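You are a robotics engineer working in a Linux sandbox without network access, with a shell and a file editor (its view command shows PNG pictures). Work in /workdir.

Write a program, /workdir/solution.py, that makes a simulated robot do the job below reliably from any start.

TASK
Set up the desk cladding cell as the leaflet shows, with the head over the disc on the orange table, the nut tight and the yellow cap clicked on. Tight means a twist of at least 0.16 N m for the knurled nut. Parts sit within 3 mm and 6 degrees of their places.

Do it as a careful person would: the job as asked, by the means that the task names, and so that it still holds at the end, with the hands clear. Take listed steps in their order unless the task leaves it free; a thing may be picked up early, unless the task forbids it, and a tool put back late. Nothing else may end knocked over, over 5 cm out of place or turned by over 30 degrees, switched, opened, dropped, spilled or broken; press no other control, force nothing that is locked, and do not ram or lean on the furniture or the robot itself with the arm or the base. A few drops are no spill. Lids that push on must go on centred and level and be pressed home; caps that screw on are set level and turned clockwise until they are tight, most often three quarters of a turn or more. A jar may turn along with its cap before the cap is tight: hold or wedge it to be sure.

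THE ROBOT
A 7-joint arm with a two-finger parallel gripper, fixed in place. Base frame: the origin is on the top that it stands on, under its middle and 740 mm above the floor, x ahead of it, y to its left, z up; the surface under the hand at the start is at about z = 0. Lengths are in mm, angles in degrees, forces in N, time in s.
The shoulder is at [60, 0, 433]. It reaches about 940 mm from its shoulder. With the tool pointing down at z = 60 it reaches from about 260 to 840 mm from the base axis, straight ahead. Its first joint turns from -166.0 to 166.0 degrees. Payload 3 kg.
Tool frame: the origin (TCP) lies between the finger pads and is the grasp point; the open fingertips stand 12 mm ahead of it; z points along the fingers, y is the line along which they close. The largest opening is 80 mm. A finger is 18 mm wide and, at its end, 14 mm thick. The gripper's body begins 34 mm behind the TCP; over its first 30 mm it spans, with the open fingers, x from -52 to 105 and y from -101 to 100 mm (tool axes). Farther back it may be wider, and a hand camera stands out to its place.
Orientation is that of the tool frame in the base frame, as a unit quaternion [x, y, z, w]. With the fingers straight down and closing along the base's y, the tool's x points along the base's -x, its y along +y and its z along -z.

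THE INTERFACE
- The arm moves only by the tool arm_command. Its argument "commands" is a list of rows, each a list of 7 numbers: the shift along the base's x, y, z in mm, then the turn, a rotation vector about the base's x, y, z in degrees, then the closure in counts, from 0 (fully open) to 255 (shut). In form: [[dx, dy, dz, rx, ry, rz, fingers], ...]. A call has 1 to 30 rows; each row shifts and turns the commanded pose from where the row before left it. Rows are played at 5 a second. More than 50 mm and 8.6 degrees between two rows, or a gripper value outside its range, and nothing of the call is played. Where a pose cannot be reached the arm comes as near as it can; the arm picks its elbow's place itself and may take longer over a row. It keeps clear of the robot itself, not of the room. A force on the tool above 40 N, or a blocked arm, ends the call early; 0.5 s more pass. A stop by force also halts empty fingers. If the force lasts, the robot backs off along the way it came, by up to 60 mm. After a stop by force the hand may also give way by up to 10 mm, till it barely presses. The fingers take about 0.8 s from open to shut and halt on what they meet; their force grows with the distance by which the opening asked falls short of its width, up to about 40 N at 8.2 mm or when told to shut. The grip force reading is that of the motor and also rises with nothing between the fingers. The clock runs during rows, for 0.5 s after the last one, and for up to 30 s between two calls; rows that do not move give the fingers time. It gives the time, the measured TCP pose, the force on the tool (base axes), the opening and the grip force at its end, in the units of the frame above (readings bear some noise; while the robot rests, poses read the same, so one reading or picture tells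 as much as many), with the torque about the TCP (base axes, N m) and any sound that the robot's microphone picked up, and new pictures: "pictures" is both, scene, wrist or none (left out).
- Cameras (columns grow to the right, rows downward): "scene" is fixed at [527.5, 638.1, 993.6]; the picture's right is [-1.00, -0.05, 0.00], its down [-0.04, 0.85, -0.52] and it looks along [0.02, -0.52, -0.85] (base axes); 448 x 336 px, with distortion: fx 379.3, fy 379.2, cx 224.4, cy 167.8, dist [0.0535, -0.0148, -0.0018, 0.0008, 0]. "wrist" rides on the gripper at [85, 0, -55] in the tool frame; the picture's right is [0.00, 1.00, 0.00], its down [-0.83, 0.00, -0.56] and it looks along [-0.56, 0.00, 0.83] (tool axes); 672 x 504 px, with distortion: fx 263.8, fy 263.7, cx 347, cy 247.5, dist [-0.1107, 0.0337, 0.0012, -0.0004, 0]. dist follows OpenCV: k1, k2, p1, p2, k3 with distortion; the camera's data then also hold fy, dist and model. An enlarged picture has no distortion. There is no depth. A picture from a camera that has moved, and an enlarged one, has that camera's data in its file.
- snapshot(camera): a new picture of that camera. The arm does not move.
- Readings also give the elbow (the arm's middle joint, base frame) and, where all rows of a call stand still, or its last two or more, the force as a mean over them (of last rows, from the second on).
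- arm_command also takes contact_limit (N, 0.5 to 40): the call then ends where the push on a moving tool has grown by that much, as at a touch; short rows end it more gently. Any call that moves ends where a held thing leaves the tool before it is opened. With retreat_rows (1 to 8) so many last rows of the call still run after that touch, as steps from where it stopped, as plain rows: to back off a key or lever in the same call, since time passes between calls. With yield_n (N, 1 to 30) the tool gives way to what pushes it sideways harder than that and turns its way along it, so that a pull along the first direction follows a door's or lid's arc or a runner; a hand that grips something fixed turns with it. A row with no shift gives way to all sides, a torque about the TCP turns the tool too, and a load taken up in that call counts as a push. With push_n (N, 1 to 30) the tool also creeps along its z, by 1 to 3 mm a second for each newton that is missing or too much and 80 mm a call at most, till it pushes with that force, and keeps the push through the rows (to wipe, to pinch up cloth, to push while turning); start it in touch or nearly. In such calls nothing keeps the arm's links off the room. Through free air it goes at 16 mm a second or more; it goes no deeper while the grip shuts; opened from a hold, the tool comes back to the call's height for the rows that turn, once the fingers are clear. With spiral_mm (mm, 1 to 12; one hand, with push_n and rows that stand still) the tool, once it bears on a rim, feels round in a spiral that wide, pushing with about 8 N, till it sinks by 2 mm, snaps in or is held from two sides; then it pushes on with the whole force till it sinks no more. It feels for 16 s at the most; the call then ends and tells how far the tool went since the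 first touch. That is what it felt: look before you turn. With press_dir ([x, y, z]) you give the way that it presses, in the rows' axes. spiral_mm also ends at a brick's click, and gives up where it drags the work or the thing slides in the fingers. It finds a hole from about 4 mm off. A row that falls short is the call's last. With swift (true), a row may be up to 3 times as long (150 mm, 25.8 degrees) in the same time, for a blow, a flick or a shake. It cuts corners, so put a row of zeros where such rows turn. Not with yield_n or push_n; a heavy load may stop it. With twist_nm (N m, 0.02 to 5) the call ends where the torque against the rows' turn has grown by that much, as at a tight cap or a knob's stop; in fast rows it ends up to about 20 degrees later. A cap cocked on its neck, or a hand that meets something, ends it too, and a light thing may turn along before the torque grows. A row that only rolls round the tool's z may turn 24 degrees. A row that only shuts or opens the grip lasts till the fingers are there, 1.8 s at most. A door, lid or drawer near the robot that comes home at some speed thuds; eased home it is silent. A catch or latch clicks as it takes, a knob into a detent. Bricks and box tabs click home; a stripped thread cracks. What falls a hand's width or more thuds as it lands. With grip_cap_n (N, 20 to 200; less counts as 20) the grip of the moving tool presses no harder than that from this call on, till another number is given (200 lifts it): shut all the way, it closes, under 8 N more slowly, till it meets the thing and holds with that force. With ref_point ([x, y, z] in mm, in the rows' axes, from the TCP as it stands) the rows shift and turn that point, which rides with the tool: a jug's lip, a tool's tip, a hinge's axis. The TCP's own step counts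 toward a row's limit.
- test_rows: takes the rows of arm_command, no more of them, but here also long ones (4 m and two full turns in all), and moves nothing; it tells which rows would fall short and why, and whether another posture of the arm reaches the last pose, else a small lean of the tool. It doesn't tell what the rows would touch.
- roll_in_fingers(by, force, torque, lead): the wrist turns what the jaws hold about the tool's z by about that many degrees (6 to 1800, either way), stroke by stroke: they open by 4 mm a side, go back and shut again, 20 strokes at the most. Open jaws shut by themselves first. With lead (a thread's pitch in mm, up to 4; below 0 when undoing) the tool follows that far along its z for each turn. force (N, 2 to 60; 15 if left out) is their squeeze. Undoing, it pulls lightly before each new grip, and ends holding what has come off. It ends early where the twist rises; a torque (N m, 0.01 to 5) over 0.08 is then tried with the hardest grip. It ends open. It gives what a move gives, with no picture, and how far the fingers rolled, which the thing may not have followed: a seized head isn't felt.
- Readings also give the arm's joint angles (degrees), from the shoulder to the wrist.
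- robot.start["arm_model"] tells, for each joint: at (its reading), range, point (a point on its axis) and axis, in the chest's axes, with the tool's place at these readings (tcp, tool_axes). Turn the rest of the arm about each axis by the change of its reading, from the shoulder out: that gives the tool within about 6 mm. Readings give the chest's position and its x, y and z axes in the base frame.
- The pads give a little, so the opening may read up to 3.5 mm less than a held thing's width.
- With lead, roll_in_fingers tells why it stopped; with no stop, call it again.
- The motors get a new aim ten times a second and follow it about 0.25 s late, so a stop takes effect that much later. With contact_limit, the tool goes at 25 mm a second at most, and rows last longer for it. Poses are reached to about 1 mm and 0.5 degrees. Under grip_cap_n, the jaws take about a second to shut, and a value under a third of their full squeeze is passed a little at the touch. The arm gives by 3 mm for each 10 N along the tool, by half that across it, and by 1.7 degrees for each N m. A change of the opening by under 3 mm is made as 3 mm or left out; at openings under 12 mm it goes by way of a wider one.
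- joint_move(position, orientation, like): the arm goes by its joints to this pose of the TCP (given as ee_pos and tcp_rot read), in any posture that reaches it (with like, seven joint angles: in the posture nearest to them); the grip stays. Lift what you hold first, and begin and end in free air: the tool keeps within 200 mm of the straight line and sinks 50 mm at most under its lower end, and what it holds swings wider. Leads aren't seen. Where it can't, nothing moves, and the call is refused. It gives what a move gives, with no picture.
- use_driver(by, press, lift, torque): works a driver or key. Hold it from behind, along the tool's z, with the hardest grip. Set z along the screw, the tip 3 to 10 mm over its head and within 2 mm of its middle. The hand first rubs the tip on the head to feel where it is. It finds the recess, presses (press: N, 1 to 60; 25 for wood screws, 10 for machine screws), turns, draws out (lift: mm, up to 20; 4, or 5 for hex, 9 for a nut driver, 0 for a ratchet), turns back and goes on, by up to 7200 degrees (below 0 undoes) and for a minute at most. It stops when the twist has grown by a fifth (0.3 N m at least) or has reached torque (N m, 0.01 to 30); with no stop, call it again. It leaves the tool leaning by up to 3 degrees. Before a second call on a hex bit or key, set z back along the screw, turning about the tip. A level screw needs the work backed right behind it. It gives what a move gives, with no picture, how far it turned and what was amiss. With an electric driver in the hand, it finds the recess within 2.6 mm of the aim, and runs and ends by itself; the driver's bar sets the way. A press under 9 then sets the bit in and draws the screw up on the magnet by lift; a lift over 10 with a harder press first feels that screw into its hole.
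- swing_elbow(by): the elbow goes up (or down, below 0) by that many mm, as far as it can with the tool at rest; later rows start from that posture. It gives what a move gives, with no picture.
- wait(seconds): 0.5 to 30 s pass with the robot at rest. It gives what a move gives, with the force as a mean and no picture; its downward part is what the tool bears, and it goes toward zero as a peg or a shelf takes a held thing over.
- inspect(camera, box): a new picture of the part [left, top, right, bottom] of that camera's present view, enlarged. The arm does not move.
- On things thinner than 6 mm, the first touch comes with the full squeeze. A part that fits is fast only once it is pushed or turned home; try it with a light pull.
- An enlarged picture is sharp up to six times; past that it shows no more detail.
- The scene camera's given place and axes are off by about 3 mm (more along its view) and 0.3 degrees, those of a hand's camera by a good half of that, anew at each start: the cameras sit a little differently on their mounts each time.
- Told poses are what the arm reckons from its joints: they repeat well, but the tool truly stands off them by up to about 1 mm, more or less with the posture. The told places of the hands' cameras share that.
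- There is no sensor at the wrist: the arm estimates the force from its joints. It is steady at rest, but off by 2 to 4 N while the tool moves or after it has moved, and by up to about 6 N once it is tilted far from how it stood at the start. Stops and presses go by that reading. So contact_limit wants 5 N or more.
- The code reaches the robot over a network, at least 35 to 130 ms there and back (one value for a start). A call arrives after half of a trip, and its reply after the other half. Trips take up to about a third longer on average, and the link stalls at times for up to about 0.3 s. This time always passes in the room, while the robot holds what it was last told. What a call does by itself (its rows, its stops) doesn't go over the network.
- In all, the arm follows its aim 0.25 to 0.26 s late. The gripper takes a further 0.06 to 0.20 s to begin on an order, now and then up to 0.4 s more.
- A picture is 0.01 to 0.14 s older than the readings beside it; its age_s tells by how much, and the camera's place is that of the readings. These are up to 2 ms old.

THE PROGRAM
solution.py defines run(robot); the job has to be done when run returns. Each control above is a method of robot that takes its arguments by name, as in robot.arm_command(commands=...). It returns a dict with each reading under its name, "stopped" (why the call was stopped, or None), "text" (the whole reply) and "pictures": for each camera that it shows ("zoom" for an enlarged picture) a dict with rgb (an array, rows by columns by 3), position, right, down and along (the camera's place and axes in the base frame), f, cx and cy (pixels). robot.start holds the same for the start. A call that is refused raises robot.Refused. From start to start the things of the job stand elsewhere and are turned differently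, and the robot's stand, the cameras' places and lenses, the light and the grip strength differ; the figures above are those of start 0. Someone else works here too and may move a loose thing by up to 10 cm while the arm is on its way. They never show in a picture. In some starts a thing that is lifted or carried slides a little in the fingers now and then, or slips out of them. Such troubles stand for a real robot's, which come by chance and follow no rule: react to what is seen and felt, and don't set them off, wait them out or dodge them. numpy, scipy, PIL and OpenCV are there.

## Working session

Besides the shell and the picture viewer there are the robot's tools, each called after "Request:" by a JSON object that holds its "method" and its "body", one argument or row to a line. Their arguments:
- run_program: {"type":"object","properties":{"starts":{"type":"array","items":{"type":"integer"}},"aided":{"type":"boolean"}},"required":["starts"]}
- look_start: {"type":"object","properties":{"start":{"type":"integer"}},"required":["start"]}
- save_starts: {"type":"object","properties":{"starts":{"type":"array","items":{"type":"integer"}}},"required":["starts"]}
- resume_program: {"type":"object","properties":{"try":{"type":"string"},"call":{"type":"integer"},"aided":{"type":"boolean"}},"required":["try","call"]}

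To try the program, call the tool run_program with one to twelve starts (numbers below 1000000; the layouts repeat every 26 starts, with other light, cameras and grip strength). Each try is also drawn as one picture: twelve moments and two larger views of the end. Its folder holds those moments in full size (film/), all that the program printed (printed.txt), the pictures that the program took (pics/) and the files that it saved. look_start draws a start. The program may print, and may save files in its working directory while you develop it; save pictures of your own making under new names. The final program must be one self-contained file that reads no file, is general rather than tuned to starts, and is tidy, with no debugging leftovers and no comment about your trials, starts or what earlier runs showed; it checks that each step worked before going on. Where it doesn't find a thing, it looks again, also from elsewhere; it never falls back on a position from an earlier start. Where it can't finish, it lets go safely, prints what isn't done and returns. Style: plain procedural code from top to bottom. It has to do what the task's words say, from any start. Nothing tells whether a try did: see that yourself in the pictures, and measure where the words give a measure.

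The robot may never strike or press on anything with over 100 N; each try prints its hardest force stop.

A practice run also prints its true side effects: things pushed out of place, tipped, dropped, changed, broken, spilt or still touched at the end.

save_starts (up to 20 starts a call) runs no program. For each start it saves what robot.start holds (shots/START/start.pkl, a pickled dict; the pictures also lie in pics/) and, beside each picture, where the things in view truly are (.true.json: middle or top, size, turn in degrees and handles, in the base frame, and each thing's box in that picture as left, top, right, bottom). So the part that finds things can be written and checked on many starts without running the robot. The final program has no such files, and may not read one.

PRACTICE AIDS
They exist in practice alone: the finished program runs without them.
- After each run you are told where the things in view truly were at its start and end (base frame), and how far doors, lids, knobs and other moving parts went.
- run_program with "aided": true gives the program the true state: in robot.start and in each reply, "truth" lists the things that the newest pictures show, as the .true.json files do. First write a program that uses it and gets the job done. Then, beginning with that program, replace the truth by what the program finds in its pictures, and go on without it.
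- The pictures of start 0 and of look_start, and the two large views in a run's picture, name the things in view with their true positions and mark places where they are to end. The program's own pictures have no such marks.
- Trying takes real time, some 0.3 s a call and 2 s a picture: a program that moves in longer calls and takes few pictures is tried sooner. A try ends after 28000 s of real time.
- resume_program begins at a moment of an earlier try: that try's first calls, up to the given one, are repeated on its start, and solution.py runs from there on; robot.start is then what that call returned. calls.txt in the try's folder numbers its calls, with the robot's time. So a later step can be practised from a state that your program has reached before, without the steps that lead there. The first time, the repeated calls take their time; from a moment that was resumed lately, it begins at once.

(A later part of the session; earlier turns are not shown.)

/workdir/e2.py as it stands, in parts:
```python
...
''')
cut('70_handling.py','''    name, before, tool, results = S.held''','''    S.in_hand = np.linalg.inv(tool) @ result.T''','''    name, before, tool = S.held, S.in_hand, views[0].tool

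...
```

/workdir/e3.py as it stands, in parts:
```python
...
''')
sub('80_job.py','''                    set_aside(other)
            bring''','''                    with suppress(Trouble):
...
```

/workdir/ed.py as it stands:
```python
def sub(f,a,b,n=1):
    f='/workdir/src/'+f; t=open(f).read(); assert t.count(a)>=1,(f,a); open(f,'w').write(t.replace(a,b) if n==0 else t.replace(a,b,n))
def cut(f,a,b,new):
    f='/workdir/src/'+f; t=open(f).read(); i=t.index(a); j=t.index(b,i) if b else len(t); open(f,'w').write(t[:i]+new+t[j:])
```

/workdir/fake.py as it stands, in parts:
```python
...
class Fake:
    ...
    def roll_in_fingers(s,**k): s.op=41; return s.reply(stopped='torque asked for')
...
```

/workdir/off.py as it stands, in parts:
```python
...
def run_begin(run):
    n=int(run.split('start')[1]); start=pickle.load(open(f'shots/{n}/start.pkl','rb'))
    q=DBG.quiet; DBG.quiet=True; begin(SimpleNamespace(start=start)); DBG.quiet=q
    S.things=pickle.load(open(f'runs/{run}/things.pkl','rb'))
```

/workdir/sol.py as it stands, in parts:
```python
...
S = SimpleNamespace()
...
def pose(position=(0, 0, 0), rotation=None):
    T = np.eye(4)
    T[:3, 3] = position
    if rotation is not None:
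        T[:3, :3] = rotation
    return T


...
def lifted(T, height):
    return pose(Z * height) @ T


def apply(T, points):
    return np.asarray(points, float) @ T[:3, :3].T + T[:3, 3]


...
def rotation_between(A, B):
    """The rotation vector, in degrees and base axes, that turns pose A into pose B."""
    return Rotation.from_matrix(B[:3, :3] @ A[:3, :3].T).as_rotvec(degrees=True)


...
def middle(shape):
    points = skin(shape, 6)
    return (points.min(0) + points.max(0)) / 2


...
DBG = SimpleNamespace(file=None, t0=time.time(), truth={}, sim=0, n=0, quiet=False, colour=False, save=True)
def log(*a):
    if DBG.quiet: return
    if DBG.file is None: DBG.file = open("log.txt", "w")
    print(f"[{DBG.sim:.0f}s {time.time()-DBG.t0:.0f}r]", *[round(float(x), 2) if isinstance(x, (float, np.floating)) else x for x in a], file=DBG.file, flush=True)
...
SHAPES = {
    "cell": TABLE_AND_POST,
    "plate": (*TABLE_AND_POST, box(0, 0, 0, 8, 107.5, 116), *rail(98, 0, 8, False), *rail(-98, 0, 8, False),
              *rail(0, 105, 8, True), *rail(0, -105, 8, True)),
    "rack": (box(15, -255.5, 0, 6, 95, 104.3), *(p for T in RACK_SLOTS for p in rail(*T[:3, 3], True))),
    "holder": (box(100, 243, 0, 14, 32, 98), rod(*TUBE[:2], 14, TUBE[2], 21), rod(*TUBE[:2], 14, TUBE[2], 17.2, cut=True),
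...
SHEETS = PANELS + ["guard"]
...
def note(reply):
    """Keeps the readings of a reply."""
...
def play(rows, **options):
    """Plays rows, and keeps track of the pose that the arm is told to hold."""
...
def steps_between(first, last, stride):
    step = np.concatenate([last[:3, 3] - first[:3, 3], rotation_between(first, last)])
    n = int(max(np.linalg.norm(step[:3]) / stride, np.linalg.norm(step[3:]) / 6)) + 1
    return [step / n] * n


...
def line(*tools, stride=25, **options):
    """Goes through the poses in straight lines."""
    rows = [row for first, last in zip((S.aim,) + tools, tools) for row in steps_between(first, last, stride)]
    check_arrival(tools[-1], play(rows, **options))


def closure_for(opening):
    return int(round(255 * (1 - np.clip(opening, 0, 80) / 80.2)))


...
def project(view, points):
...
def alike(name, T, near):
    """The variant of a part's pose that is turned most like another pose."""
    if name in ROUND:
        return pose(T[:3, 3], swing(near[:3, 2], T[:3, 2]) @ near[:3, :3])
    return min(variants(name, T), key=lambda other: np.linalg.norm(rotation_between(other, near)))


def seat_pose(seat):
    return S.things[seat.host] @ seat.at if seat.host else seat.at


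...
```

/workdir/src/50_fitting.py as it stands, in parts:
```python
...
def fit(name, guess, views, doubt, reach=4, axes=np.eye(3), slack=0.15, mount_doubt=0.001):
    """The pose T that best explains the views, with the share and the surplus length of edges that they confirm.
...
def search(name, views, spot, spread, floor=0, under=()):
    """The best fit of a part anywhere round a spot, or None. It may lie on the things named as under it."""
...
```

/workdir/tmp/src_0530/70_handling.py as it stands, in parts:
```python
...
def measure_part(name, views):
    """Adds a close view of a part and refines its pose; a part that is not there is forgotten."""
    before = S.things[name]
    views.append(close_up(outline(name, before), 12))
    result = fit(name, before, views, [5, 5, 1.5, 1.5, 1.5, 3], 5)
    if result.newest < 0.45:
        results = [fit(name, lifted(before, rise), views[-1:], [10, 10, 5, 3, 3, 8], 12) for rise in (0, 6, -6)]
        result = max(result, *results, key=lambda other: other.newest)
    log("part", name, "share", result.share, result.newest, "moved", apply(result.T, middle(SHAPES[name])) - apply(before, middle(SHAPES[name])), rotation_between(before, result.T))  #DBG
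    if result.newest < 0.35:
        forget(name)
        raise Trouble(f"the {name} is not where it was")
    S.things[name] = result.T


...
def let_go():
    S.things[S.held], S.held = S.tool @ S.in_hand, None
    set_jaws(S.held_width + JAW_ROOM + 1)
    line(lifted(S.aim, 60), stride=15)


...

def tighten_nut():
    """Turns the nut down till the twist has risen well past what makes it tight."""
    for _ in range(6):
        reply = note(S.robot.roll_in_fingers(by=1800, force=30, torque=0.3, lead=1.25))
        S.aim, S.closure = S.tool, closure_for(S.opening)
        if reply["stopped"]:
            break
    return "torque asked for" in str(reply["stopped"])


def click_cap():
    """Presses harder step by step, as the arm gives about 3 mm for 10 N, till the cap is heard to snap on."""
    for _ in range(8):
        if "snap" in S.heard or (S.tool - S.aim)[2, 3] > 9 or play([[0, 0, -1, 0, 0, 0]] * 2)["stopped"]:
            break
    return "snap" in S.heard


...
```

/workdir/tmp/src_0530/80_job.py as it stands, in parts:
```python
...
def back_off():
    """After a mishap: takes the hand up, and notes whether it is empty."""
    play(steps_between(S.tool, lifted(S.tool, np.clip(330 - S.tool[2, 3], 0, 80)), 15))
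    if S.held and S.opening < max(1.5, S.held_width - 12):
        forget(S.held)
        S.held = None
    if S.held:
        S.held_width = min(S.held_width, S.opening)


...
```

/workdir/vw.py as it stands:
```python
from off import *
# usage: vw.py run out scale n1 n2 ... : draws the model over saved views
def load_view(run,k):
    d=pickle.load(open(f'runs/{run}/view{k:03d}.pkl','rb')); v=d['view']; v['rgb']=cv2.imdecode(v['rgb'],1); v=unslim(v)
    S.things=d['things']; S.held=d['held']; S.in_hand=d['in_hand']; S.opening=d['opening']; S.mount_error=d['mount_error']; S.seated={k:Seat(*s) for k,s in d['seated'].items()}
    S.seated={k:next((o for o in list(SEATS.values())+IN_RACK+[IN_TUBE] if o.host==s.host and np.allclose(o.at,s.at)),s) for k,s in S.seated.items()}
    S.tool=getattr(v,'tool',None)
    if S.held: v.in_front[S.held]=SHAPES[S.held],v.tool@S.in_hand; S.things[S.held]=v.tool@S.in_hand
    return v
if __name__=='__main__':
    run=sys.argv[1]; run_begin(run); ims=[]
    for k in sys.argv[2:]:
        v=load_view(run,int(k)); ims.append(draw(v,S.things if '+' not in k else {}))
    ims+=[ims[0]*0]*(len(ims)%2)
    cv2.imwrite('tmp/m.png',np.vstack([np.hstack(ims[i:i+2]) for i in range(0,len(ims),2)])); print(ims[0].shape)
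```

```bash
cd /workdir && python3 lg.py 019_start8 . 380:900 | grep -v "check\|register\|short\|host" | head -90
```

```text
== 019_start8
382 held arm share 0.76 1 moved [-0.45 -0.14 0.08] [0.12 0.09 0.31] first 0.76 0.63 TRUE-EST [-0.3 1.1 0.2] tilt 0/0.2
385 held arm share 0.75 1 moved [0.02 -0. 0.] [0.05 -0.02 0.05] first 0.75 0.63 TRUE-EST [-0. 0.9 0.2] tilt 0/0.2
398 part arm share 0.79 0.81 moved [-0.08 -0.36 -1.15] [-1.11 -1.07 0.01]
398 seated arm 1.21 1.54 TRUE-EST [0.2 0.6 0.2] tilt 2/1.5
398 plan nut to None stopover cost 5.71 0.62 0.59 grip [0. 0. 15.] leans [20 20] askew [0 0] drop 0.0
406 part nut share 0.77 0.79 moved [0.5 0.01 0.03] [-0.01 0.43 -0.01]
408 part nut share 0.77 0.79 moved [-0.15 0.03 -0.21] [0.11 0.06 -0.]
411 grip nut 27.7 26.7 [-0.9 0.3 2.2]
422 held nut share 0.62 1 moved [-0.21 0.02 0.13] [0.03 -0.04 -0.01] first 0.62 0.67 TRUE-EST [-0.7 0. 0.] tilt 0/0.1
425 held nut share 0.67 1 moved [-0.22 0.02 0.12] [0.03 0.12 -0.01] first 0.67 0.69 TRUE-EST [-0.7 0.1 0.7] tilt 0/0.2
432 part nut share 0.76 0.78 moved [-0.88 -0.89 -0.18] [0.19 0.2 -0.]
432 plan nut to cell final cost 0.01 0.01 0.0 grip [0. 0. 11.5] leans [0 0] askew [0 0] drop 0.0
437 part nut share 0.75 0.77 moved [0.59 -0.07 0.38] [-0.39 -0.18 0.03]
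439 part nut share 0.76 0.76 moved [0.19 -0.36 0.54] [-0.43 -0.15 0.05]
442 grip nut 27.7 26.1 [-0.9 -0.3 1.3]
449 held nut share 0.6 1 moved [0.31 0.03 0.23] [0.06 -0.2 0.] first 0.6 0.58 TRUE-EST [-0.1 -0.2 -0.3] tilt 1/0.3
452 held nut share 0.66 1 moved [-0.72 -0.01 0.52] [0.06 -0.35 0.] first 0.66 0.6 TRUE-EST [-0.3 0.1 -0.3] tilt 1/0.6
519 . [605.3 84.5 164.8] fingers rolled: 950.0 strokes: 6
582 . [605.1 84.1 162.7] fingers rolled: 900.0 strokes: 6
619 . [605.4 84.0 162.0] fingers rolled: 327.0 strokes: 4 stopped: the twist at the wrist rose to the torque asked for
623 seated nut 0.01 0.0 TRUE-EST [-0.2 0.6 0.3] tilt 0/0.0
623 plan nozzle to arm final cost 1.03 0.23 0.2 grip [0. 0. 88.] leans [10 9] askew [0 -1] drop 0.0
629 part nozzle share 0.6 0.62 moved [-0.81 1.35 -1.1] [-0.08 0.62 -0.]
632 part nozzle share 0.59 0.56 moved [-0.43 -0.19 0.24] [-0.26 0.71 -0.]
635 grip nozzle 41.8 40.3 [-4.1 -1.5 6.4]
640 . [694.6 190.9 268.1] heard: thud stopped: the held thing left the tool
640 posture off [-2. 21. 3. -28. 4. -1. 59.]
640 TROUBLE the nozzle slipped in the fingers
660 found nozzle (8 ('plate',)) [597.46 158.66 29.88] 91 0.46
660 TROUBLE there is no way to take the nozzle
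691 TROUBLE there is no way to take the nozzle
722 TROUBLE there is no way to take the nozzle
752 TROUBLE there is no way to take the nozzle
783 TROUBLE there is no way to take the nozzle
814 TROUBLE there is no way to take the nozzle
845 TROUBLE there is no way to take the nozzle
876 TROUBLE there is no way to take the nozzle
```

```bash
cd /workdir && python3 lg.py 019_start8 'cand|view|truth|found|check' 636:662 | head -40; python3 lg.py 019_start8 'truth.*nozzle|FINAL' 636:2000;  grep -h FINAL runs/019_start8/log.txt
```

```text
== 019_start8
637 truth powder nozzle [829.0 250.0 153.0] yaw -120.0 tilt 0
640 truth powder nozzle [671.0 257.0 32.0] yaw 144.0 tilt 82
642 truth powder nozzle [799.0 347.0 14.0] yaw -122.0 tilt 77
644 truth powder nozzle [795.0 354.0 14.0] yaw 148.0 tilt 77
644 view 94
644 check body 0.67 81.89
644 check lens 0.37 -5.84
644 check cap 0.0 -2.25
644 cand nozzle (0 0 0) [798.55 334.35 43.01] tilt 0 0.18 -74 [0.65 0.3 0.29]
644 cand nozzle (0 77.3 0) [791.35 341.69 13.61] tilt 77 0.24 -56 [0.46 0.3 0.27]
644 cand nozzle (0 77.3 0) [804.83 381.3 13.61] tilt 77 0.21 -69 [0.46 0.3 0.27]
644 cand nozzle (0 77.3 0) [838.13 360.57 13.63] tilt 78 0.13 -93 [0.46 0.3 0.27]
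644 cand nozzle (0 180 0) [814.38 359.09 43.] tilt 178 0.2 -72 [0.38 0.26 0.22]
644 cand nozzle (0 90 0) [794.09 344.27 20.89] tilt 90 0.37 -21 [0.52 0.46 0.35]
644 cand nozzle (0 90 0) [807.36 347.87 20.9] tilt 92 0.16 -81 [0.52 0.46 0.35]
644 cand nozzle (0 102 0) [796.42 341.63 29.39] tilt 103 0.19 -74 [0.41 0.34 0.29]
644 cand nozzle (0 102 0) [810.49 347.02 29.38] tilt 101 0.18 -76 [0.41 0.34 0.29]
647 view 95
649 view 96
653 view 97
655 view 98
658 view 99
660 view 100
660 check body 0.72 289.56
660 check lens 0.71 147.99
660 check cap 0.57 78.47
660 cand nozzle (0 77.3 0) [795.37 352.3 12.53] tilt 78 0.4 -59 [0.39 0.26 0.24]
660 cand nozzle (0 77.3 0) [812.26 361.84 14.16] tilt 81 0.23 -239 [0.39 0.26 0.24]
660 cand nozzle (0 180 0) [820. 369.1 41.85] tilt 179 0.2 -265 [0.26 0.25 0.25]
660 cand nozzle (0 90 0) [798.45 355.3 19.02] tilt 92 0.3 -168 [0.45 0.27 0.26]
660 cand nozzle (0 102 0) [799.49 352.48 29.67] tilt 100 0.27 -192 [0.32 0.25 0.23]
660 cand nozzle (0 0 0) [517.18 200.5 50.99] tilt 0 0.23 -121 [0.58 0.31 0.3]
660 cand nozzle (0 0 0) [432.09 114.99 50.98] tilt 0 0.18 -91 [0.58 0.31 0.3]
660 cand nozzle (0 0 0) [458.5 84.65 50.98] tilt 0 0.26 -21 [0.58 0.31 0.3]
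660 cand nozzle (0 77.3 0) [443.44 73.54 21.18] tilt 79 0.33 -39 [0.36 0.34 0.33]
660 cand nozzle (0 77.3 0) [440.5 110.74 22.74] tilt 77 0.27 -80 [0.36 0.34 0.33]
660 cand nozzle (0 77.3 0) [645.01 116.17 18.9] tilt 76 0.29 -75 [0.36 0.34 0.33]
660 cand nozzle (0 180 0) [429.27 90.45 49.57] tilt 179 0.34 -35 [0.32 0.25 0.25]
660 cand nozzle (0 90 0) [597.46 158.66 29.88] tilt 91 0.46 7 [0.41 0.34 0.34]
== 019_start8
637 truth powder nozzle [829.0 250.0 153.0] yaw -120.0 tilt 0
640 truth powder nozzle [671.0 257.0 32.0] yaw 144.0 tilt 82
642 truth powder nozzle [799.0 347.0 14.0] yaw -122.0 tilt 77
644 truth powder nozzle [795.0 354.0 14.0] yaw 148.0 tilt 77
999 FINAL disc [-0.8 0.7 -0.2] tilt 0; block [-0. -0. -0.2] tilt 0; collar [0.9 0.5 -0.2] tilt 0; arm [0. 0.1 -0.2] tilt 1; nut [-0.2 0.6 0.3] tilt 0; nozzle [246.2 212.7 -99.2] tilt 77; body [275.2 1
[999s 1339r] FINAL disc [-0.8  0.7 -0.2] tilt 0; block [-0.  -0.  -0.2] tilt 0; collar [ 0.9  0.5 -0.2] tilt 0; arm [ 0.   0.1 -0.2] tilt 1; nut [-0.2  0.6  0.3] tilt 0; nozzle [246.2 212.7 -99.2] tilt 77; body [ 275.2   12.7 -146.2] tilt 0; lens [-137.7   80.8 -184.2] tilt 0; cap [ -65.8  159.7 -219.2] tilt 0; panel 1 [-223.9 -244.9   -1.7] tilt 0; panel 2 [-218.3 -101.4   -1.7] tilt 0; panel 3 [-74.7 -97.1  -1.7] tilt 0; guard [ -41.3 -200.6   -2.2] tilt 0
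```

View /workdir/runs/019_start8/film.png

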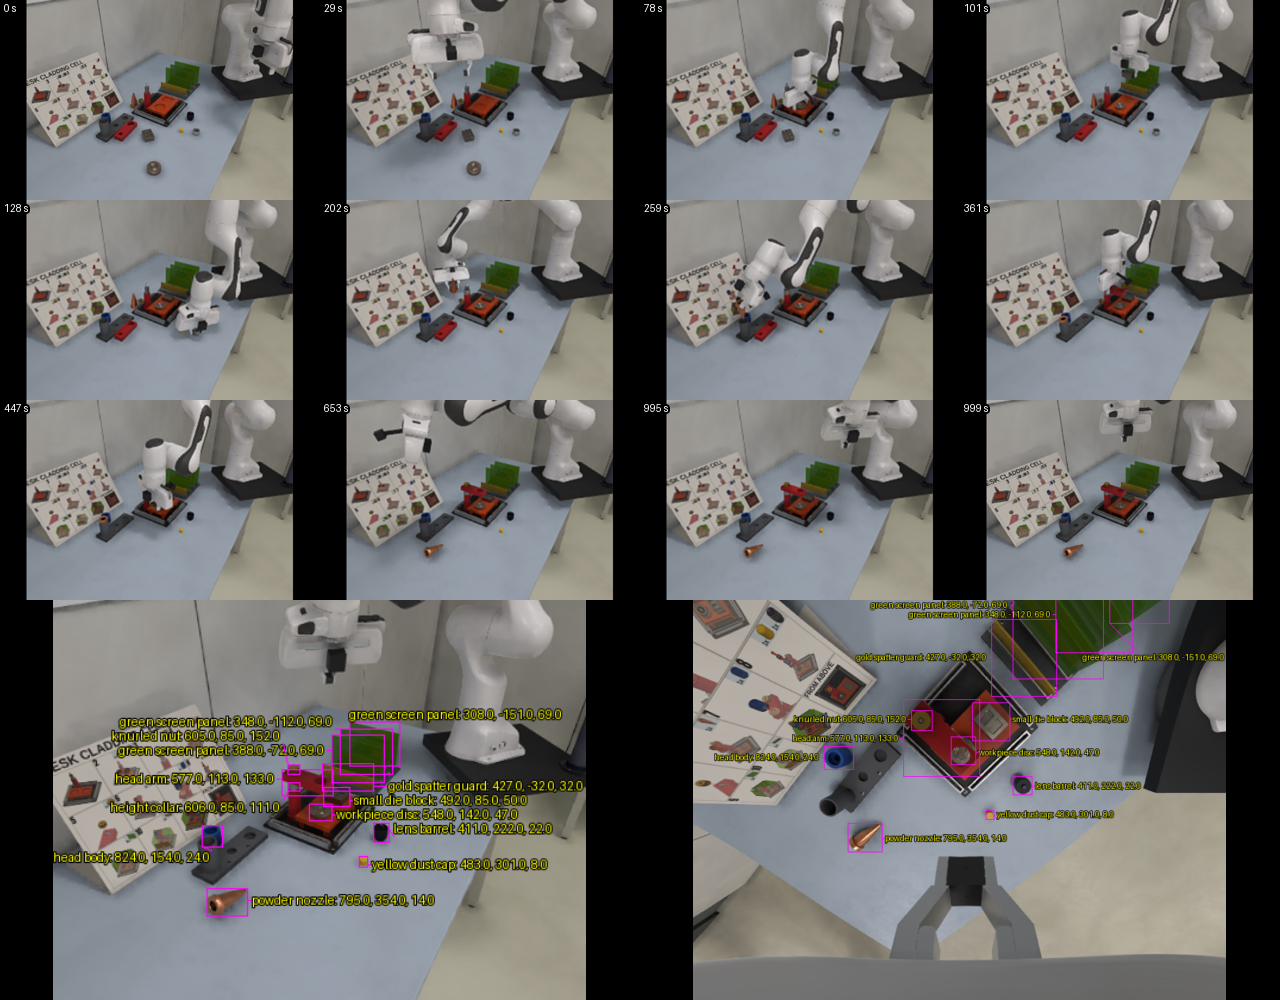

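```bash
cd /workdir && for r in runs/01[0-9]_*; do n=$(grep -c "grip " $r/log.txt); echo "$(basename $r) grips $n: $(grep -h 'TROUBLE.*\(slipped\|has slid\)' $r/log.txt | sed -E 's/\[([0-9]+)s [0-9]+r\] TROUBLE the /\1:/; s/ in the fingers//' | head -7 | tr '\n' ';')"; done; grep -h "left the tool" runs/01*/log.txt | cut -c1-130
```

```text
010_start0 grips 0: 
010_start2 grips 0: 
011_start0 grips 20: 
011_start2 grips 32: 
012_start0 grips 28: 
012_start1 grips 41: 452:lens has slid;
012_start19 grips 29: 
012_start3 grips 42: 
012_start4 grips 10: 
012_start5 grips 32: 136:nozzle has slid;
012_start7 grips 27: 
012_start8 grips 17: 247:nozzle slipped;
013_start7 grips : 
014_start7 grips : 
015_start7 grips : 
016_start5 grips : 
017_start0 grips 31: 
017_start4 grips 23: 76:disc slipped;
017_start5 grips 31: 155:block slipped;172:block slipped;542:body slipped;588:lens has slid;675:panel 1 has slid;
017_start8 grips 50: 107:block has slid;256:nozzle slipped;280:nozzle slipped;656:lens slipped;682:lens has slid;775:panel 1 has slid;850:panel 1 has slid;
018_start8 grips 25: 257:nozzle slipped;315:nozzle has slid;371:nozzle has slid;416:nozzle has slid;460:nozzle has slid;629:nozzle slipped;678:nozzle slipped;
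019_start1 grips 13: 131:collar slipped;
019_start12 grips 32: 
019_start13 grips 16: 716:nut has slid;
019_start19 grips 32: 
019_start4 grips 34: 636:panel 1 has slid;660:panel 1 has slid;738:panel 1 has slid;757:panel 1 has slid;780:panel 1 has slid;799:panel 1 has slid;
019_start5 grips 39: 120:nozzle slipped;265:nut slipped;958:guard has slid;1004:guard has slid;
019_start7 grips 32: 
019_start8 grips 23: 640:nozzle slipped;
[247s 247r]    . [554.1, 410.0, 134.9] F [-0.3, -1.0, -1.1] op 0.0 31.9 q [  19   48   15   95   33   53 -128] stopped: the held t
[76s 105r]    . [302.1, 460.7, 130.6] F [-1.3, 1.0, -0.3] op 0.0 10.1 q [ 61  29   1 132  -1  19 -50] stopped: the held thing left
[155s 200r]    . [276.7, 395.8, 103.0] F [0.7, 0.3, 0.5] op 0.0 16.1 q [ 58  28   4 142   6  12 -29] stopped: the held thing left 
[172s 216r]    . [278.8, 389.1, 91.7] F [0.5, 0.8, -0.3] op 1.5 0.2 q [ 57  29   3 143   3   8 -28] stopped: the held thing left t
[542s 623r]    . [85.5, 432.8, 78.4] F [1.6, 0.5, -2.4] op 10.8 0.0 q [ 85  31   1 145  -4   4 -23] stopped in row 4: the held thi
[256s 305r]    . [672.3, 45.0, 241.2] F [1.4, -0.3, 0.2] op 0.0 32.3 q [  5  29   0 105  -2  55 -12] heard: thud stopped: the held
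[280s 332r]    . [642.1, 227.7, 207.6] F [-1.5, 0.8, 2.2] op 0.0 32.0 q [ 22  35   0 102  -1  54  -6] stopped: the held thing left
[656s 732r]    . [411.7, 220.9, 70.7] F [-0.6, -0.2, 1.2] op 4.9 0.1 q [ 33  31   0 147   2   2  77] stopped in row 4: the held th
[257s 178r]    . [644.3, 226.1, 135.8] F [1.0, 0.1, 1.5] op 0.0 31.5 q [ 22  43   0 100  -3  47  -6] stopped: the held thing left 
[462s 447r]    . [448.4, 345.4, 47.9] F [0.1, 0.7, 2.3] op 0.0 32.3 q [ 40  43   1 132   1  -7  -5] stopped in row 1: the held thi
[629s 638r]    . [433.3, 330.4, 75.2] F [-1.1, 0.1, 2.9] op 0.0 28.2 q [ 40  37   1 138  -2  -6  -2] stopped: the held thing left 
[678s 687r]    . [525.9, 449.7, 62.8] F [-1.9, -0.2, 0.8] op 0.0 29.5 q [ 41  52   2  99   3  28 -80] stopped: the held thing left
[131s 162r]    . [392.7, 355.9, 226.2] F [0.6, -1.1, 0.5] op 0.0 29.3 q [ 48  11  -1 140   0  29  29] heard: thud stopped: the hel
[120s 152r]    . [410.7, 562.5, 184.4] F [0.3, -1.7, 1.3] op 19.2 0.1 q [  47   41    1  105   85   55 -140] stopped in row 1: the
[265s 296r]    . [158.9, 408.2, 51.3] F [0.0, 0.6, -2.4] op 0.0 30.8 q [  76   36   -1  145   -4   -1 -130] stopped in row 4: the 
[640s 670r]    . [694.6, 190.9, 268.1] F [-1.1, -0.9, 1.6] op 30.4 0.1 q [ 12  30   4 101   9  49 -94] heard: thud stopped: the hegrep: runs/013_start7/log.txt: No such file or directory
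grep: runs/013_start7/log.txt: No such file or directory
grep: runs/014_start7/log.txt: No such file or directory
grep: runs/014_start7/log.txt: No such file or directory
grep: runs/015_start7/log.txt: No such file or directory
grep: runs/015_start7/log.txt: No such file or directory
grep: runs/016_start5/log.txt: No such file or directory
grep: runs/016_start5/log.txt: No such file or directory
```

```bash
cd /workdir && python3 lg.py 019_start1 'truth.*collar|TROUBLE|push|plan' 120:700 | cut -c1-140 | head -70
```

```text
== 019_start1
124 truth height collar [271.0 735.0 50.0] yaw -80.0 tilt 0
128 truth height collar [398.0 556.0 167.0] yaw 152.0 tilt 1
131 truth height collar [509.0 611.0 20.0] yaw 151.0 tilt 44
131 TROUBLE the collar slipped in the fingers
132 truth height collar [322.0 827.0 17.0] yaw -41.0 tilt 90
134 truth height collar [220.0 917.0 17.0] yaw 139.0 tilt 90
136 truth height collar [189.0 944.0 17.0] yaw 147.0 tilt 92
136 push collar [395.96 436.97 29.53] [458.21 393.37 29.53] tight [325. 70. 90. 2.33 -0.35 3.79 0. 16.56] [0.01 0.01]
156 TROUBLE the collar is not where it was
160 plan collar to cell final cost 6.34 1.89 4.44 grip [0. 0. 14.] leans [42 60] askew [0 0] drop 0.0
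160 push arm [304.43 467.62 15.52] [200.04 449.21 15.52] tight [190. 100. 180. 0. 0. -0.1 0. 3.5] [0. 0.]
184 push arm [215.62 461.19 16.26] [140.78 447.99 16.26] tight [190. 70. 90. 0. 5. -0.1 0. 3.5] [0.25 0.18]
205 push arm [164.98 368.08 15.52] [135.41 403.32 15.52] tight [130. 40. 90. 0. 0. 0.1 0. 3.5] [0. 0.]
220 TROUBLE the arm stopped 14 mm short: stopped in row 2: TOUCH
225 plan arm to None final cost 0.82 0.01 0.01 grip [0. -10. 13.] leans [0 0] askew [0 0] drop 0.0
253 plan collar to cell final cost 6.16 2.84 3.32 grip [0. 0. 19.] leans [28 60] askew [0 0] drop 0.0
261 TROUBLE the collar is not where it was
267 plan collar to cell final cost 5.31 2.7 1.81 grip [0. 0. 22.] leans [46 40] askew [0 0] drop 0.0
267 push arm [55.51 381.59 15.52] [82.95 483.98 15.52] tight [75. 100. 270. 0. 0. 0.1 0. 3.5] [0.15 0.24]
286 TROUBLE the arm stopped 71 mm short: stopped in row 2: TOUCH
291 plan arm to None final cost 0.0 0.0 0.0 grip [0. 10. 13.] leans [0 0] askew [0 0] drop 0.0
335 TROUBLE there is no way to take the collar
366 TROUBLE there is no way to take the collar
395 TROUBLE there is no way to take the collar
425 TROUBLE there is no way to take the collar
446 TROUBLE there is no way to take the collar
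474 TROUBLE there is no way to take the collar
503 TROUBLE there is no way to take the collar
```

View /workdir/runs/019_start1/film.png

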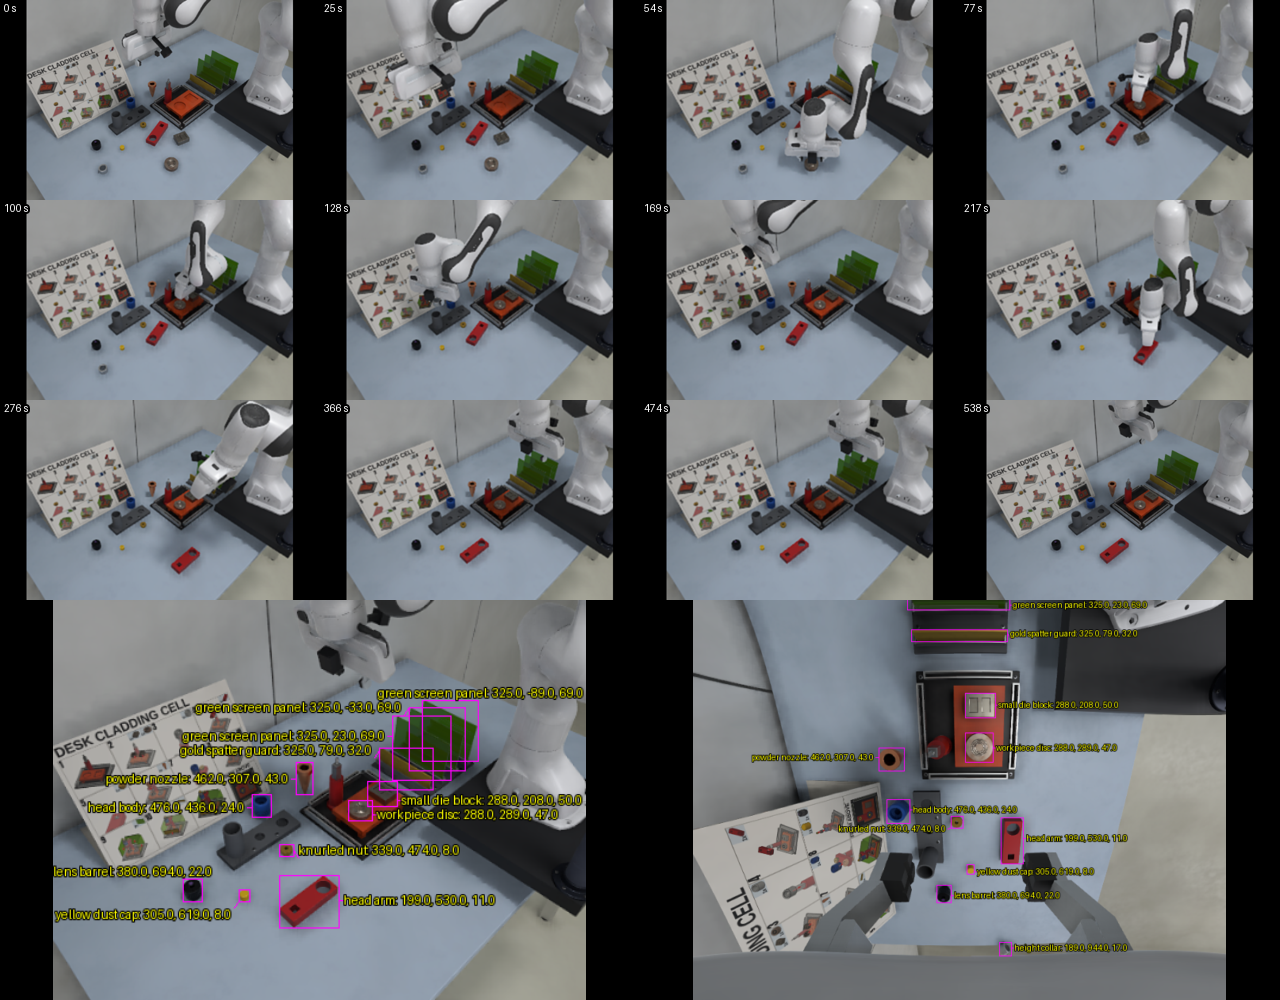

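```bash
cd /workdir && python3 lg.py 019_start1 'cand collar|view|found' 133:230 | cut -c1-140 | head -50
```

```text
== 019_start1
134 view 36
134 view 37
136 view 38
136 cand collar (0 0 0) [411.12 424.02 10.99] tilt 0 0.28 -34 [0.58 0.38 0.34]
136 cand collar (0 0 0) [408.45 492.78 10.97] tilt 0 0.19 -54 [0.58 0.38 0.34]
136 cand collar (0 0 0) [496.39 312.53 11.01] tilt 0 0.22 -39 [0.58 0.38 0.34]
136 cand collar (0 90 0) [433.41 411.66 17.] tilt 97 0.94 62 [0.32 0.27 0.26]
136 cand collar (0 90 0) [344.06 466.94 17.] tilt 99 0.18 -56 [0.32 0.27 0.26]
136 cand collar (0 90 0) [286.35 506.52 17.] tilt 99 0.21 -65 [0.32 0.27 0.26]
136 found collar (0 ()) [433.41 411.66 17.] 97 0.94
156 view 39
160 view 40
160 cand collar (0 0 0) [411.02 429.84 11.] tilt 0 0.29 -30 [0.68 0.59 0.38]
160 cand collar (0 0 0) [409.98 494.18 10.97] tilt 0 0.21 -49 [0.68 0.59 0.38]
160 cand collar (0 0 0) [309.35 612.24 11.] tilt 0 0.06 -84 [0.68 0.59 0.38]
160 cand collar (0 90 0) [293.08 422.51 17.] tilt 102 0.82 72 [0.29 0.28 0.28]
160 cand collar (0 90 0) [458.06 567.5 17.] tilt 98 0.33 -35 [0.29 0.28 0.28]
160 cand collar (0 90 0) [347.32 471.04 16.99] tilt 95 0.23 -50 [0.29 0.28 0.28]
160 found collar (0 ()) [293.08 422.51 17.] 102 0.82
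172 view 41
184 view 42
184 found arm (0 ()) [169.43 446.44 11.05] 0 0.84
184 cand collar (0 0 0) [300.48 613.55 11.] tilt 0 0.05 -85 [0.29 0.29 0.24]
184 cand collar (0 0 0) [380.81 410.25 10.99] tilt 0 0.13 -84 [0.29 0.29 0.24]
184 cand collar (0 0 0) [380.23 579.99 11.02] tilt 0 0.19 -59 [0.29 0.29 0.24]
184 cand collar (0 90 0) [200.58 495.87 17.] tilt 90 0.46 2 [0.26 0.26 0.26]
184 cand collar (0 90 0) [215.34 411.95 17.] tilt 90 0.56 31 [0.26 0.26 0.26]
184 cand collar (0 90 0) [190.83 425.16 17.] tilt 90 0.82 71 [0.26 0.26 0.26]
184 found collar (0 ()) [190.83 425.16 17.] 90 0.82
193 view 43
205 view 44
205 found arm (0 ()) [106.64 437.6 11.04] 0 0.79
205 cand collar (0 90 0) [152.77 401.9 17.] tilt 91 0.56 32 [0.26 0.25 0.23]
205 cand collar (0 90 0) [137.14 486.63 17.] tilt 91 0.35 -28 [0.26 0.25 0.23]
205 cand collar (0 90 0) [122.91 443.79 17.] tilt 91 0.84 73 [0.26 0.25 0.23]
205 found collar (0 ()) [122.91 443.79 17.] 91 0.84
214 view 45
225 view 46
225 found arm (0 ()) [100.01 441.36 11.01] 0 0.75
225 cand collar (0 90 0) [135.1 485.84 17.] tilt 92 0.44 -4 [0.26 0.24 0.23]
225 cand collar (0 90 0) [142.48 402.7 17.] tilt 88 0.57 33 [0.26 0.24 0.23]
225 cand collar (0 90 0) [122.24 365.81 17.] tilt 88 0.27 -53 [0.26 0.24 0.23]
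225 found collar (0 ()) [142.48 402.7 17.] 88 0.57
230 view 47
```

```bash
cd /workdir && cat > t28.py <<'E'
from vw import *
ims=[]
for k,c in (38,[433.41,411.66,17]),(40,[293.08,422.51,17]),(42,[190.83,425.16,17]),(44,[122.91,443.79,17]):
    run_begin('019_start1'); v=load_view('019_start1',k); p=project(v,np.array(c,float))
    im=cv2.resize(v.rgb[...,::-1],None,fx=1,fy=1); cv2.circle(im,tuple(int(x) for x in p),28,(0,0,255),1); ims.append(im)
cv2.imwrite('tmp/m.png',np.vstack([np.hstack(ims[i:i+2]) for i in range(0,len(ims),2)]))
E
python3 t28.py
```

```text
(no output)
```

View /workdir/tmp/m.png

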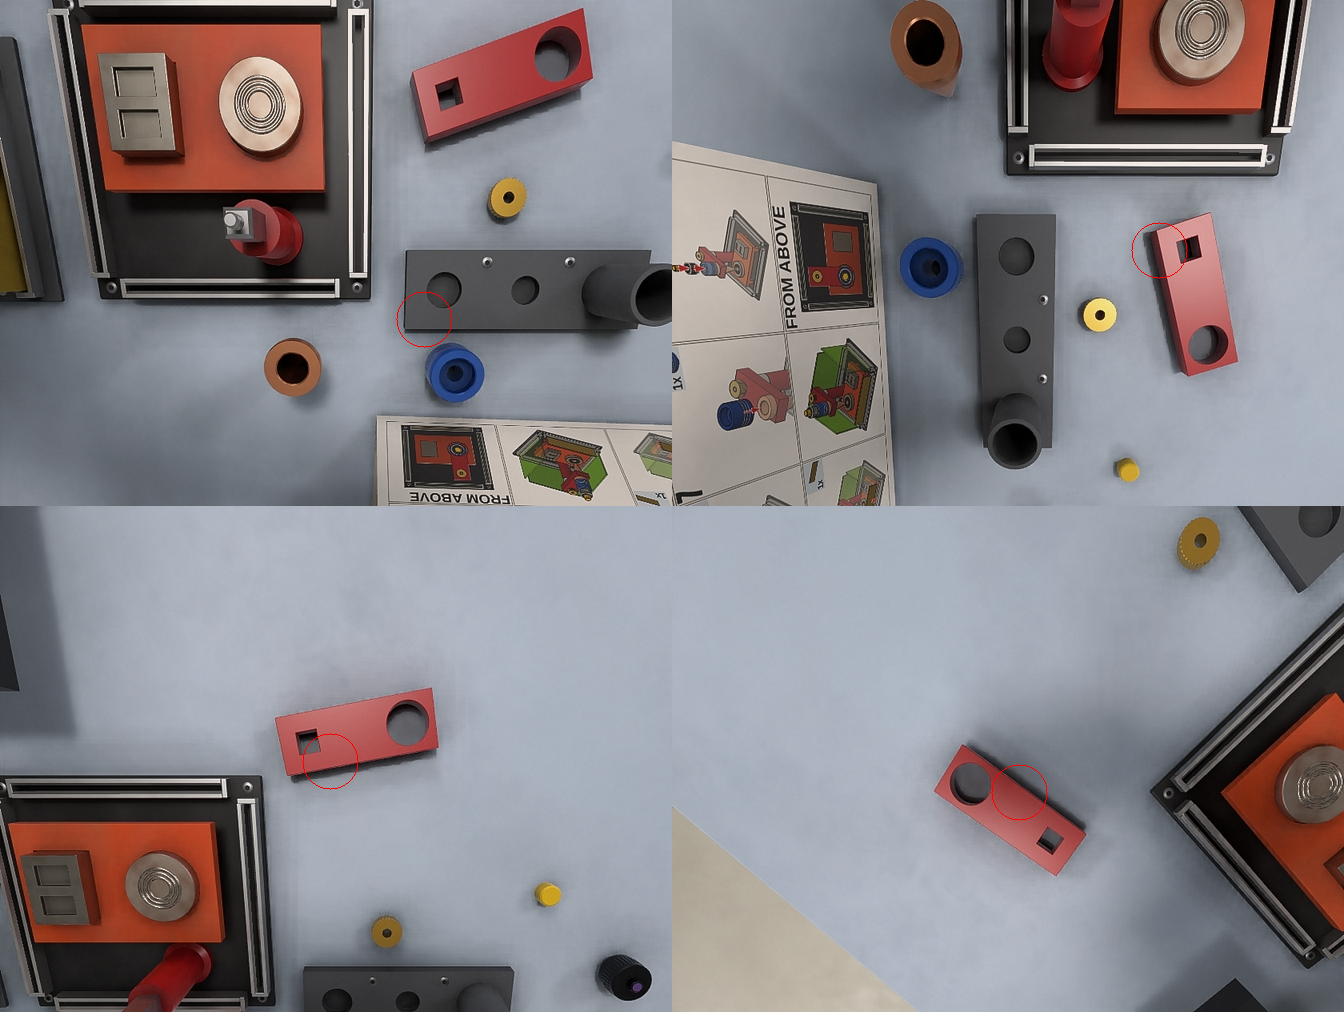

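```bash
cd /workdir && grep -h "fingers rolled" runs/019_start13/log.txt runs/020_start13/log.txt | sed -E 's/F \[.*q \[[^]]*\]//' | cut -c1-260 | head -24; grep -h "fingers rolled.*stopped" runs/019_start{4,5,7,8,12,19}/log.txt | sed -E 's/F \[.*q \[[^]]*\]//' | cut -c1-200; python3 lg.py 019 'short: None' ; for r in 7 8 19; do grep -B2 "short: None" runs/019_start$r/log.txt | cut -c1-330; done
```

```text
[364s 373r]    . [367.7, 388.3, 162.1]  fingers rolled: 1020.0 strokes: 7
[426s 428r]    . [368.0, 388.3, 158.3]  fingers rolled: 900.0 strokes: 6
[492s 495r]    . [369.0, 386.9, 158.1]  fingers rolled: 900.0 strokes: 6
[557s 551r]    . [367.6, 388.0, 158.6]  fingers rolled: 516.0 strokes: 7
[637s 619r]    . [368.4, 387.9, 158.9]  fingers rolled: 803.0 strokes: 8
[707s 704r]    . [368.0, 388.0, 160.5]  fingers rolled: 719.0 strokes: 8
[360s 380r]    . [368.5, 387.9, 161.4]  fingers rolled: 135.0 strokes: 3 stopped: the twist at the wrist rose to the torque asked for
[453s 465r]    . [368.2, 288.1, 156.8]  fingers rolled: 135.0 strokes: 3 stopped: the twist at the wrist rose to the torque asked for
[481s 505r]    . [512.1, 368.1, 162.1]  fingers rolled: 211.0 strokes: 4 stopped: the twist at the wrist rose to the torque asked for
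[619s 643r]    . [605.4, 84.0, 162.0]  fingers rolled: 327.0 strokes: 4 stopped: the twist at the wrist rose to the torque asked for
[438s 456r]    . [534.2, 84.6, 158.7]  fingers rolled: 271.0 strokes: 4 stopped: the twist at the wrist rose to the torque asked for
[431s 450r]    . [368.1, 188.1, 159.7]  fingers rolled: 205.0 strokes: 4 stopped: the twist at the wrist rose to the torque asked for
== 019_start1
== 019_start12
== 019_start13
== 019_start19
136 TROUBLE the arm stopped 4 mm short: None
== 019_start4
== 019_start5
== 019_start7
225 TROUBLE the arm stopped 8 mm short: None
== 019_start8
364 TROUBLE the arm stopped 5 mm short: None
[223s 268r]       truth head arm [512.0, 328.0, 132.0] yaw 0.0 tilt 2
[225s 269r]    . [503.7, 339.7, 193.3] F [-0.1, 1.0, -0.4] op 55.9 0.1 q [ 34  24   4 126  -2  30 -49]
[225s 269r] TROUBLE the arm stopped 8 mm short: None
[362s 401r]       truth head arm [577.0, 113.0, 132.0] yaw -135.0 tilt 2
[364s 402r]    . [580.5, 105.4, 193.5] F [-0.1, 0.0, 0.7] op 56.0 0.1 q [ 13  21  -1 131   1  28  55]
[364s 402r] TROUBLE the arm stopped 5 mm short: None
[135s 168r]    . [287.6, 108.6, 61.6] F [-0.4, 0.3, 2.8] op 67.9 0.1 q [   7   29    6  156 -101   13   24]
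[136s 169r]    . [284.3, 107.5, 119.1] F [0.5, 1.2, 0.7] op 67.9 0.1 q [  5  13   9 167 -76  12  -2]
[136s 169r] TROUBLE the arm stopped 4 mm short: Nonegrep: runs/020_start13/log.txt: No such file or directory
```

```bash
cd /workdir && python3 lg.py 019_start7 . -v 208:226 | cut -c1-190; python3 lg.py 019_start19 . -v 128:137 | cut -c1-190;  ls runs/020_start13; grep -i "rolled\|torque" runs/020_start13/printed.txt | cut -c1-200 | head -20
```

```text
== 019_start7
220 . [510.5 337.6 137.4] F [14.8 -3.7 3.8] op 43.9 40.7 q [34 32 2 123 -2 24 -49] the tool went since the first touch: [-1.9 0.3 -0.1]
220 truth head arm [510.0 328.0 133.0] yaw -3.0 tilt 0
220 short [-1.92 0.88 -0.4] [14.8 -3.7 3.8]
221 . [510.5 337.7 137.4] F [14.7 -3.8 3.7] op 43.9 41.3 q [34 32 2 123 -2 24 -49]
223 . [510.8 337.7 137.6] F [-1.5 -1.2 -0.5] op 55.9 0.1 q [34 32 2 123 -3 25 -49]
223 truth head arm [512.0 328.0 132.0] yaw 0.0 tilt 2
225 . [503.7 339.7 193.3] F [-0.1 1.0 -0.4] op 55.9 0.1 q [34 24 4 126 -2 30 -49]
225 TROUBLE the arm stopped 8 mm short: None
226 . [503.3 340.5 272.2] F [-1.6 1.8 -1.0] op 55.9 0.0 q [33 14 5 126 -1 40 -49]
226 plan arm to cell final cost 0.38 0.01 0.0 grip [0. 10. 16.] leans [1 0] askew [0 0] drop 0.0
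== 019_start19
132 . [287.6 108.6 61.7] F [4.8 2.7 6.3] op 55.8 28.0 q [7 29 6 156 -101 13 24] the tool went since the first touch: [0.0 -0.9 -0.1]
132 truth small die block [288.0 108.0 50.0] yaw -90.0 tilt 1
132 short [-0.33 -0.16 -0.25] [4.8 2.7 6.3]
133 . [287.5 108.6 61.6] F [4.8 2.9 7.0] op 55.8 28.3 q [7 29 6 156 -101 13 24]
135 . [287.6 108.6 61.6] F [-0.4 0.3 2.8] op 67.9 0.1 q [7 29 6 156 -101 13 24]
136 . [284.3 107.5 119.1] F [0.5 1.2 0.7] op 67.9 0.1 q [5 13 9 167 -76 12 -2]
136 TROUBLE the arm stopped 4 mm short: None
calls.txt
film
film.png
printed.txt
solution.py
0.16 451.7 [0.02, -0.18, -0.12] ['chest axes: [[1.0, 0.0, 0.0], [0.0, 1.0, 0.0], [0.0, 0.0, 1.0]]', 'fingers rolled: 200.0', 'strokes: 3'] None
0.2 465.3 [0.06, 0.01, 0.08] ['fingers rolled: 42.0', 'strokes: 2', 'stopped: the twist at the wrist rose to the torque asked for'] the twist at the wrist rose to the torque asked for
0.24 478.2 [0.15, 0.03, 0.02] ['fingers rolled: 22.0', 'strokes: 2', 'stopped: the twist at the wrist rose to the torque asked for'] the twist at the wrist rose to the torque asked for
0.28 498.0 [0.01, 0.05, 0.05] ['chest axes: [[1.0, 0.0, 0.0], [0.0, 1.0, 0.0], [0.0, 0.0, 1.0]]', 'fingers rolled: 200.0', 'strokes: 3'] None
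0.32 534.5 [0.22, 0.0, -0.08] ['chest axes: [[1.0, 0.0, 0.0], [0.0, 1.0, 0.0], [0.0, 0.0, 1.0]]', 'fingers rolled: 200.0', 'strokes: 4'] None
```

```bash
cd /workdir && python3 - <<'E'
from ed import *
cut('70_handling.py','def tighten_nut','def click_cap','''def roll(degrees, torque):
    reply = note(S.robot.roll_in_fingers(by=degrees, force=30, torque=torque, lead=1.25))
    S.aim, S.closure = S.tool, closure_for(S.opening)
    return reply["stopped"]


def tighten_nut():
    """Turns the nut down till the twist is past what makes it tight, and then a little harder if the grip allows."""
    for _ in range(6):
        stop = roll(1800, 0.21)
        if stop:
            break
    tight = "torque asked for" in str(stop)
    if tight:
        roll(90, 0.3)
    return tight


''')
sub('80_job.py','if S.held and S.opening < max(1.5, S.held_width - 12):','if S.held and (S.closure < 255 or S.opening < max(1.5, S.held_width - 12)):')
sub('70_handling.py','''    line(lifted(S.aim, 60), stride=15)
''','''    play(steps_between(S.aim, lifted(S.aim, 60), 15))
    S.aim = S.tool
''')
sub('70_handling.py','''    result = fit(name, before, views, [5, 5, 1.5, 1.5, 1.5, 3], 5)
    if result.newest < 0.45:''','''    doubt = [0.15, 3, 0.1, 1.5, 0.03, 1] if name in SHEETS else [5, 5, 1.5, 1.5, 1.5, 3]
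    result = fit(name, before, views, doubt, 5, before[:3, :3] if name in SHEETS else np.eye(3))
    if result.newest < 0.45 and name not in SHEETS:''')
E
python3 build.py; cat > t29.py <<'E'
from vw import *
import re,sol
DBG.quiet=True
for f in sorted(glob.glob(f'runs/{sys.argv[1]}/log.txt')):
    run=f.split('/')[1]; last=None; out=[]
    for l in open(f):
        m=re.search(r'\bview (\d+)',l)
        if m: last=int(m[1])
        m=re.search(r'\] part (panel \d|guard) share (\S+) (\S+) moved \[(.*?)\] \[(.*?)\]',l)
        if m:
            run_begin(run); v=load_view(run,last); name=m[1]; before=S.things[name]
            if name not in S.seated: continue
            S.things[name]=before=alike(name,seat_pose(S.seated[name]),before)
            sol.close_up=lambda *a,**k: v
            try: measure_part(name,[])
            except Trouble: print('lost'); continue
            r=fit(name,S.things[name],[v],[.01]*6,1.5); d=np.linalg.inv(before)@S.things[name]; mid=middle(SHAPES[name])
            out.append(f"{name[-1]}{(apply(d,mid)-mid).round(1)}{rotation_between(pose(),d)[0]:.1f}/{r.share:.2f}")
    print(run,*out)
E
python3 t29.py '019_start[4579]'; python3 t29.py '019_start1[29]'
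```

```text
019_start4 1[-0.   0.9 -0. ]-0.1/0.37 1[-0.   0.5 -0. ]-0.3/0.40 1[-0.  1. -0.]-0.1/0.36 1[-0.   1.3 -0. ]0.2/0.63 1[-0.   0.7 -0. ]-0.2/0.62 1[ 0.   0.8 -0. ]0.8/0.67 1[-0.  -0.1 -0. ]0.0/0.47 1[-0.  -0.2 -0. ]-0.2/0.37 1[ 0.  -0.6 -0. ]-0.4/0.42 1[0.  0.3 0. ]0.4/0.69
019_start5 1[ 0.   0.9 -0. ]-0.2/0.55 1[ 0.   1.1 -0. ]-0.0/0.57 2[-0.   1.1 -0. ]0.2/0.47 2[-0.   0.7 -0. ]0.1/0.45 d[-0.   0.7 -0. ]0.0/0.54 d[-0.   0.7  0. ]0.6/0.49 3[ 0.  -0.6 -0. ]-0.1/0.56 3[ 0.  -0.3 -0. ]-0.1/0.59 d[-0.   1.2 -0. ]-0.0/0.56 d[0.  0.7 0. ]0.3/0.49 d[ 0.  -1.1 -0. ]-0.2/0.53 d[ 0.  -0.8 -0. ]-0.2/0.60
019_start7 1[ 0.   1.3 -0. ]0.0/0.56 1[-0.   1.7 -0. ]0.6/0.60 2[ 0.   1.6 -0. ]0.1/0.62 2[ 0.   1.5 -0. ]0.1/0.63 d[ 0.   1.1 -0. ]-0.1/0.57 d[ 0.   0.7 -0. ]-0.5/0.67 3[0.  0.3 0. ]0.2/0.75 3[0.  0.1 0. ]0.3/0.69 d[-0.   1.4  0. ]0.9/0.56 d[-0.   0.4 -0. ]-0.7/0.48
lost
019_start12 1[ 0.   0.9 -0. ]-0.0/0.62 1[ 0.   0.8 -0. ]-0.0/0.66 2[ 0.   0.1 -0. ]-0.8/0.44 2[-0.   1.4 -0. ]-0.2/0.46 d[0.  1.1 0. ]-0.1/0.63 d[ 0.   0.8 -0. ]-0.5/0.48 3[-0.  0. -0.]-0.4/0.65 3[-0. -0. -0.]-0.5/0.63 d[-0.   1.9 -0. ]0.8/0.63
019_start19 1[-0.   0.7 -0. ]-0.5/0.64 1[ 0.   0.5 -0. ]-0.5/0.73 2[0.  1.1 0. ]-0.5/0.66 2[0.  2.3 0. ]0.5/0.72 d[-0.   1.4 -0. ]0.9/0.69 d[-0.   1.4  0. ]0.7/0.65 3[0.  0.5 0. ]0.3/0.67 3[ 0. -0. -0.]-0.2/0.67 d[-0.   1.3  0. ]0.9/0.62 d[-0.   1.1 -0. ]0.5/0.56
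```

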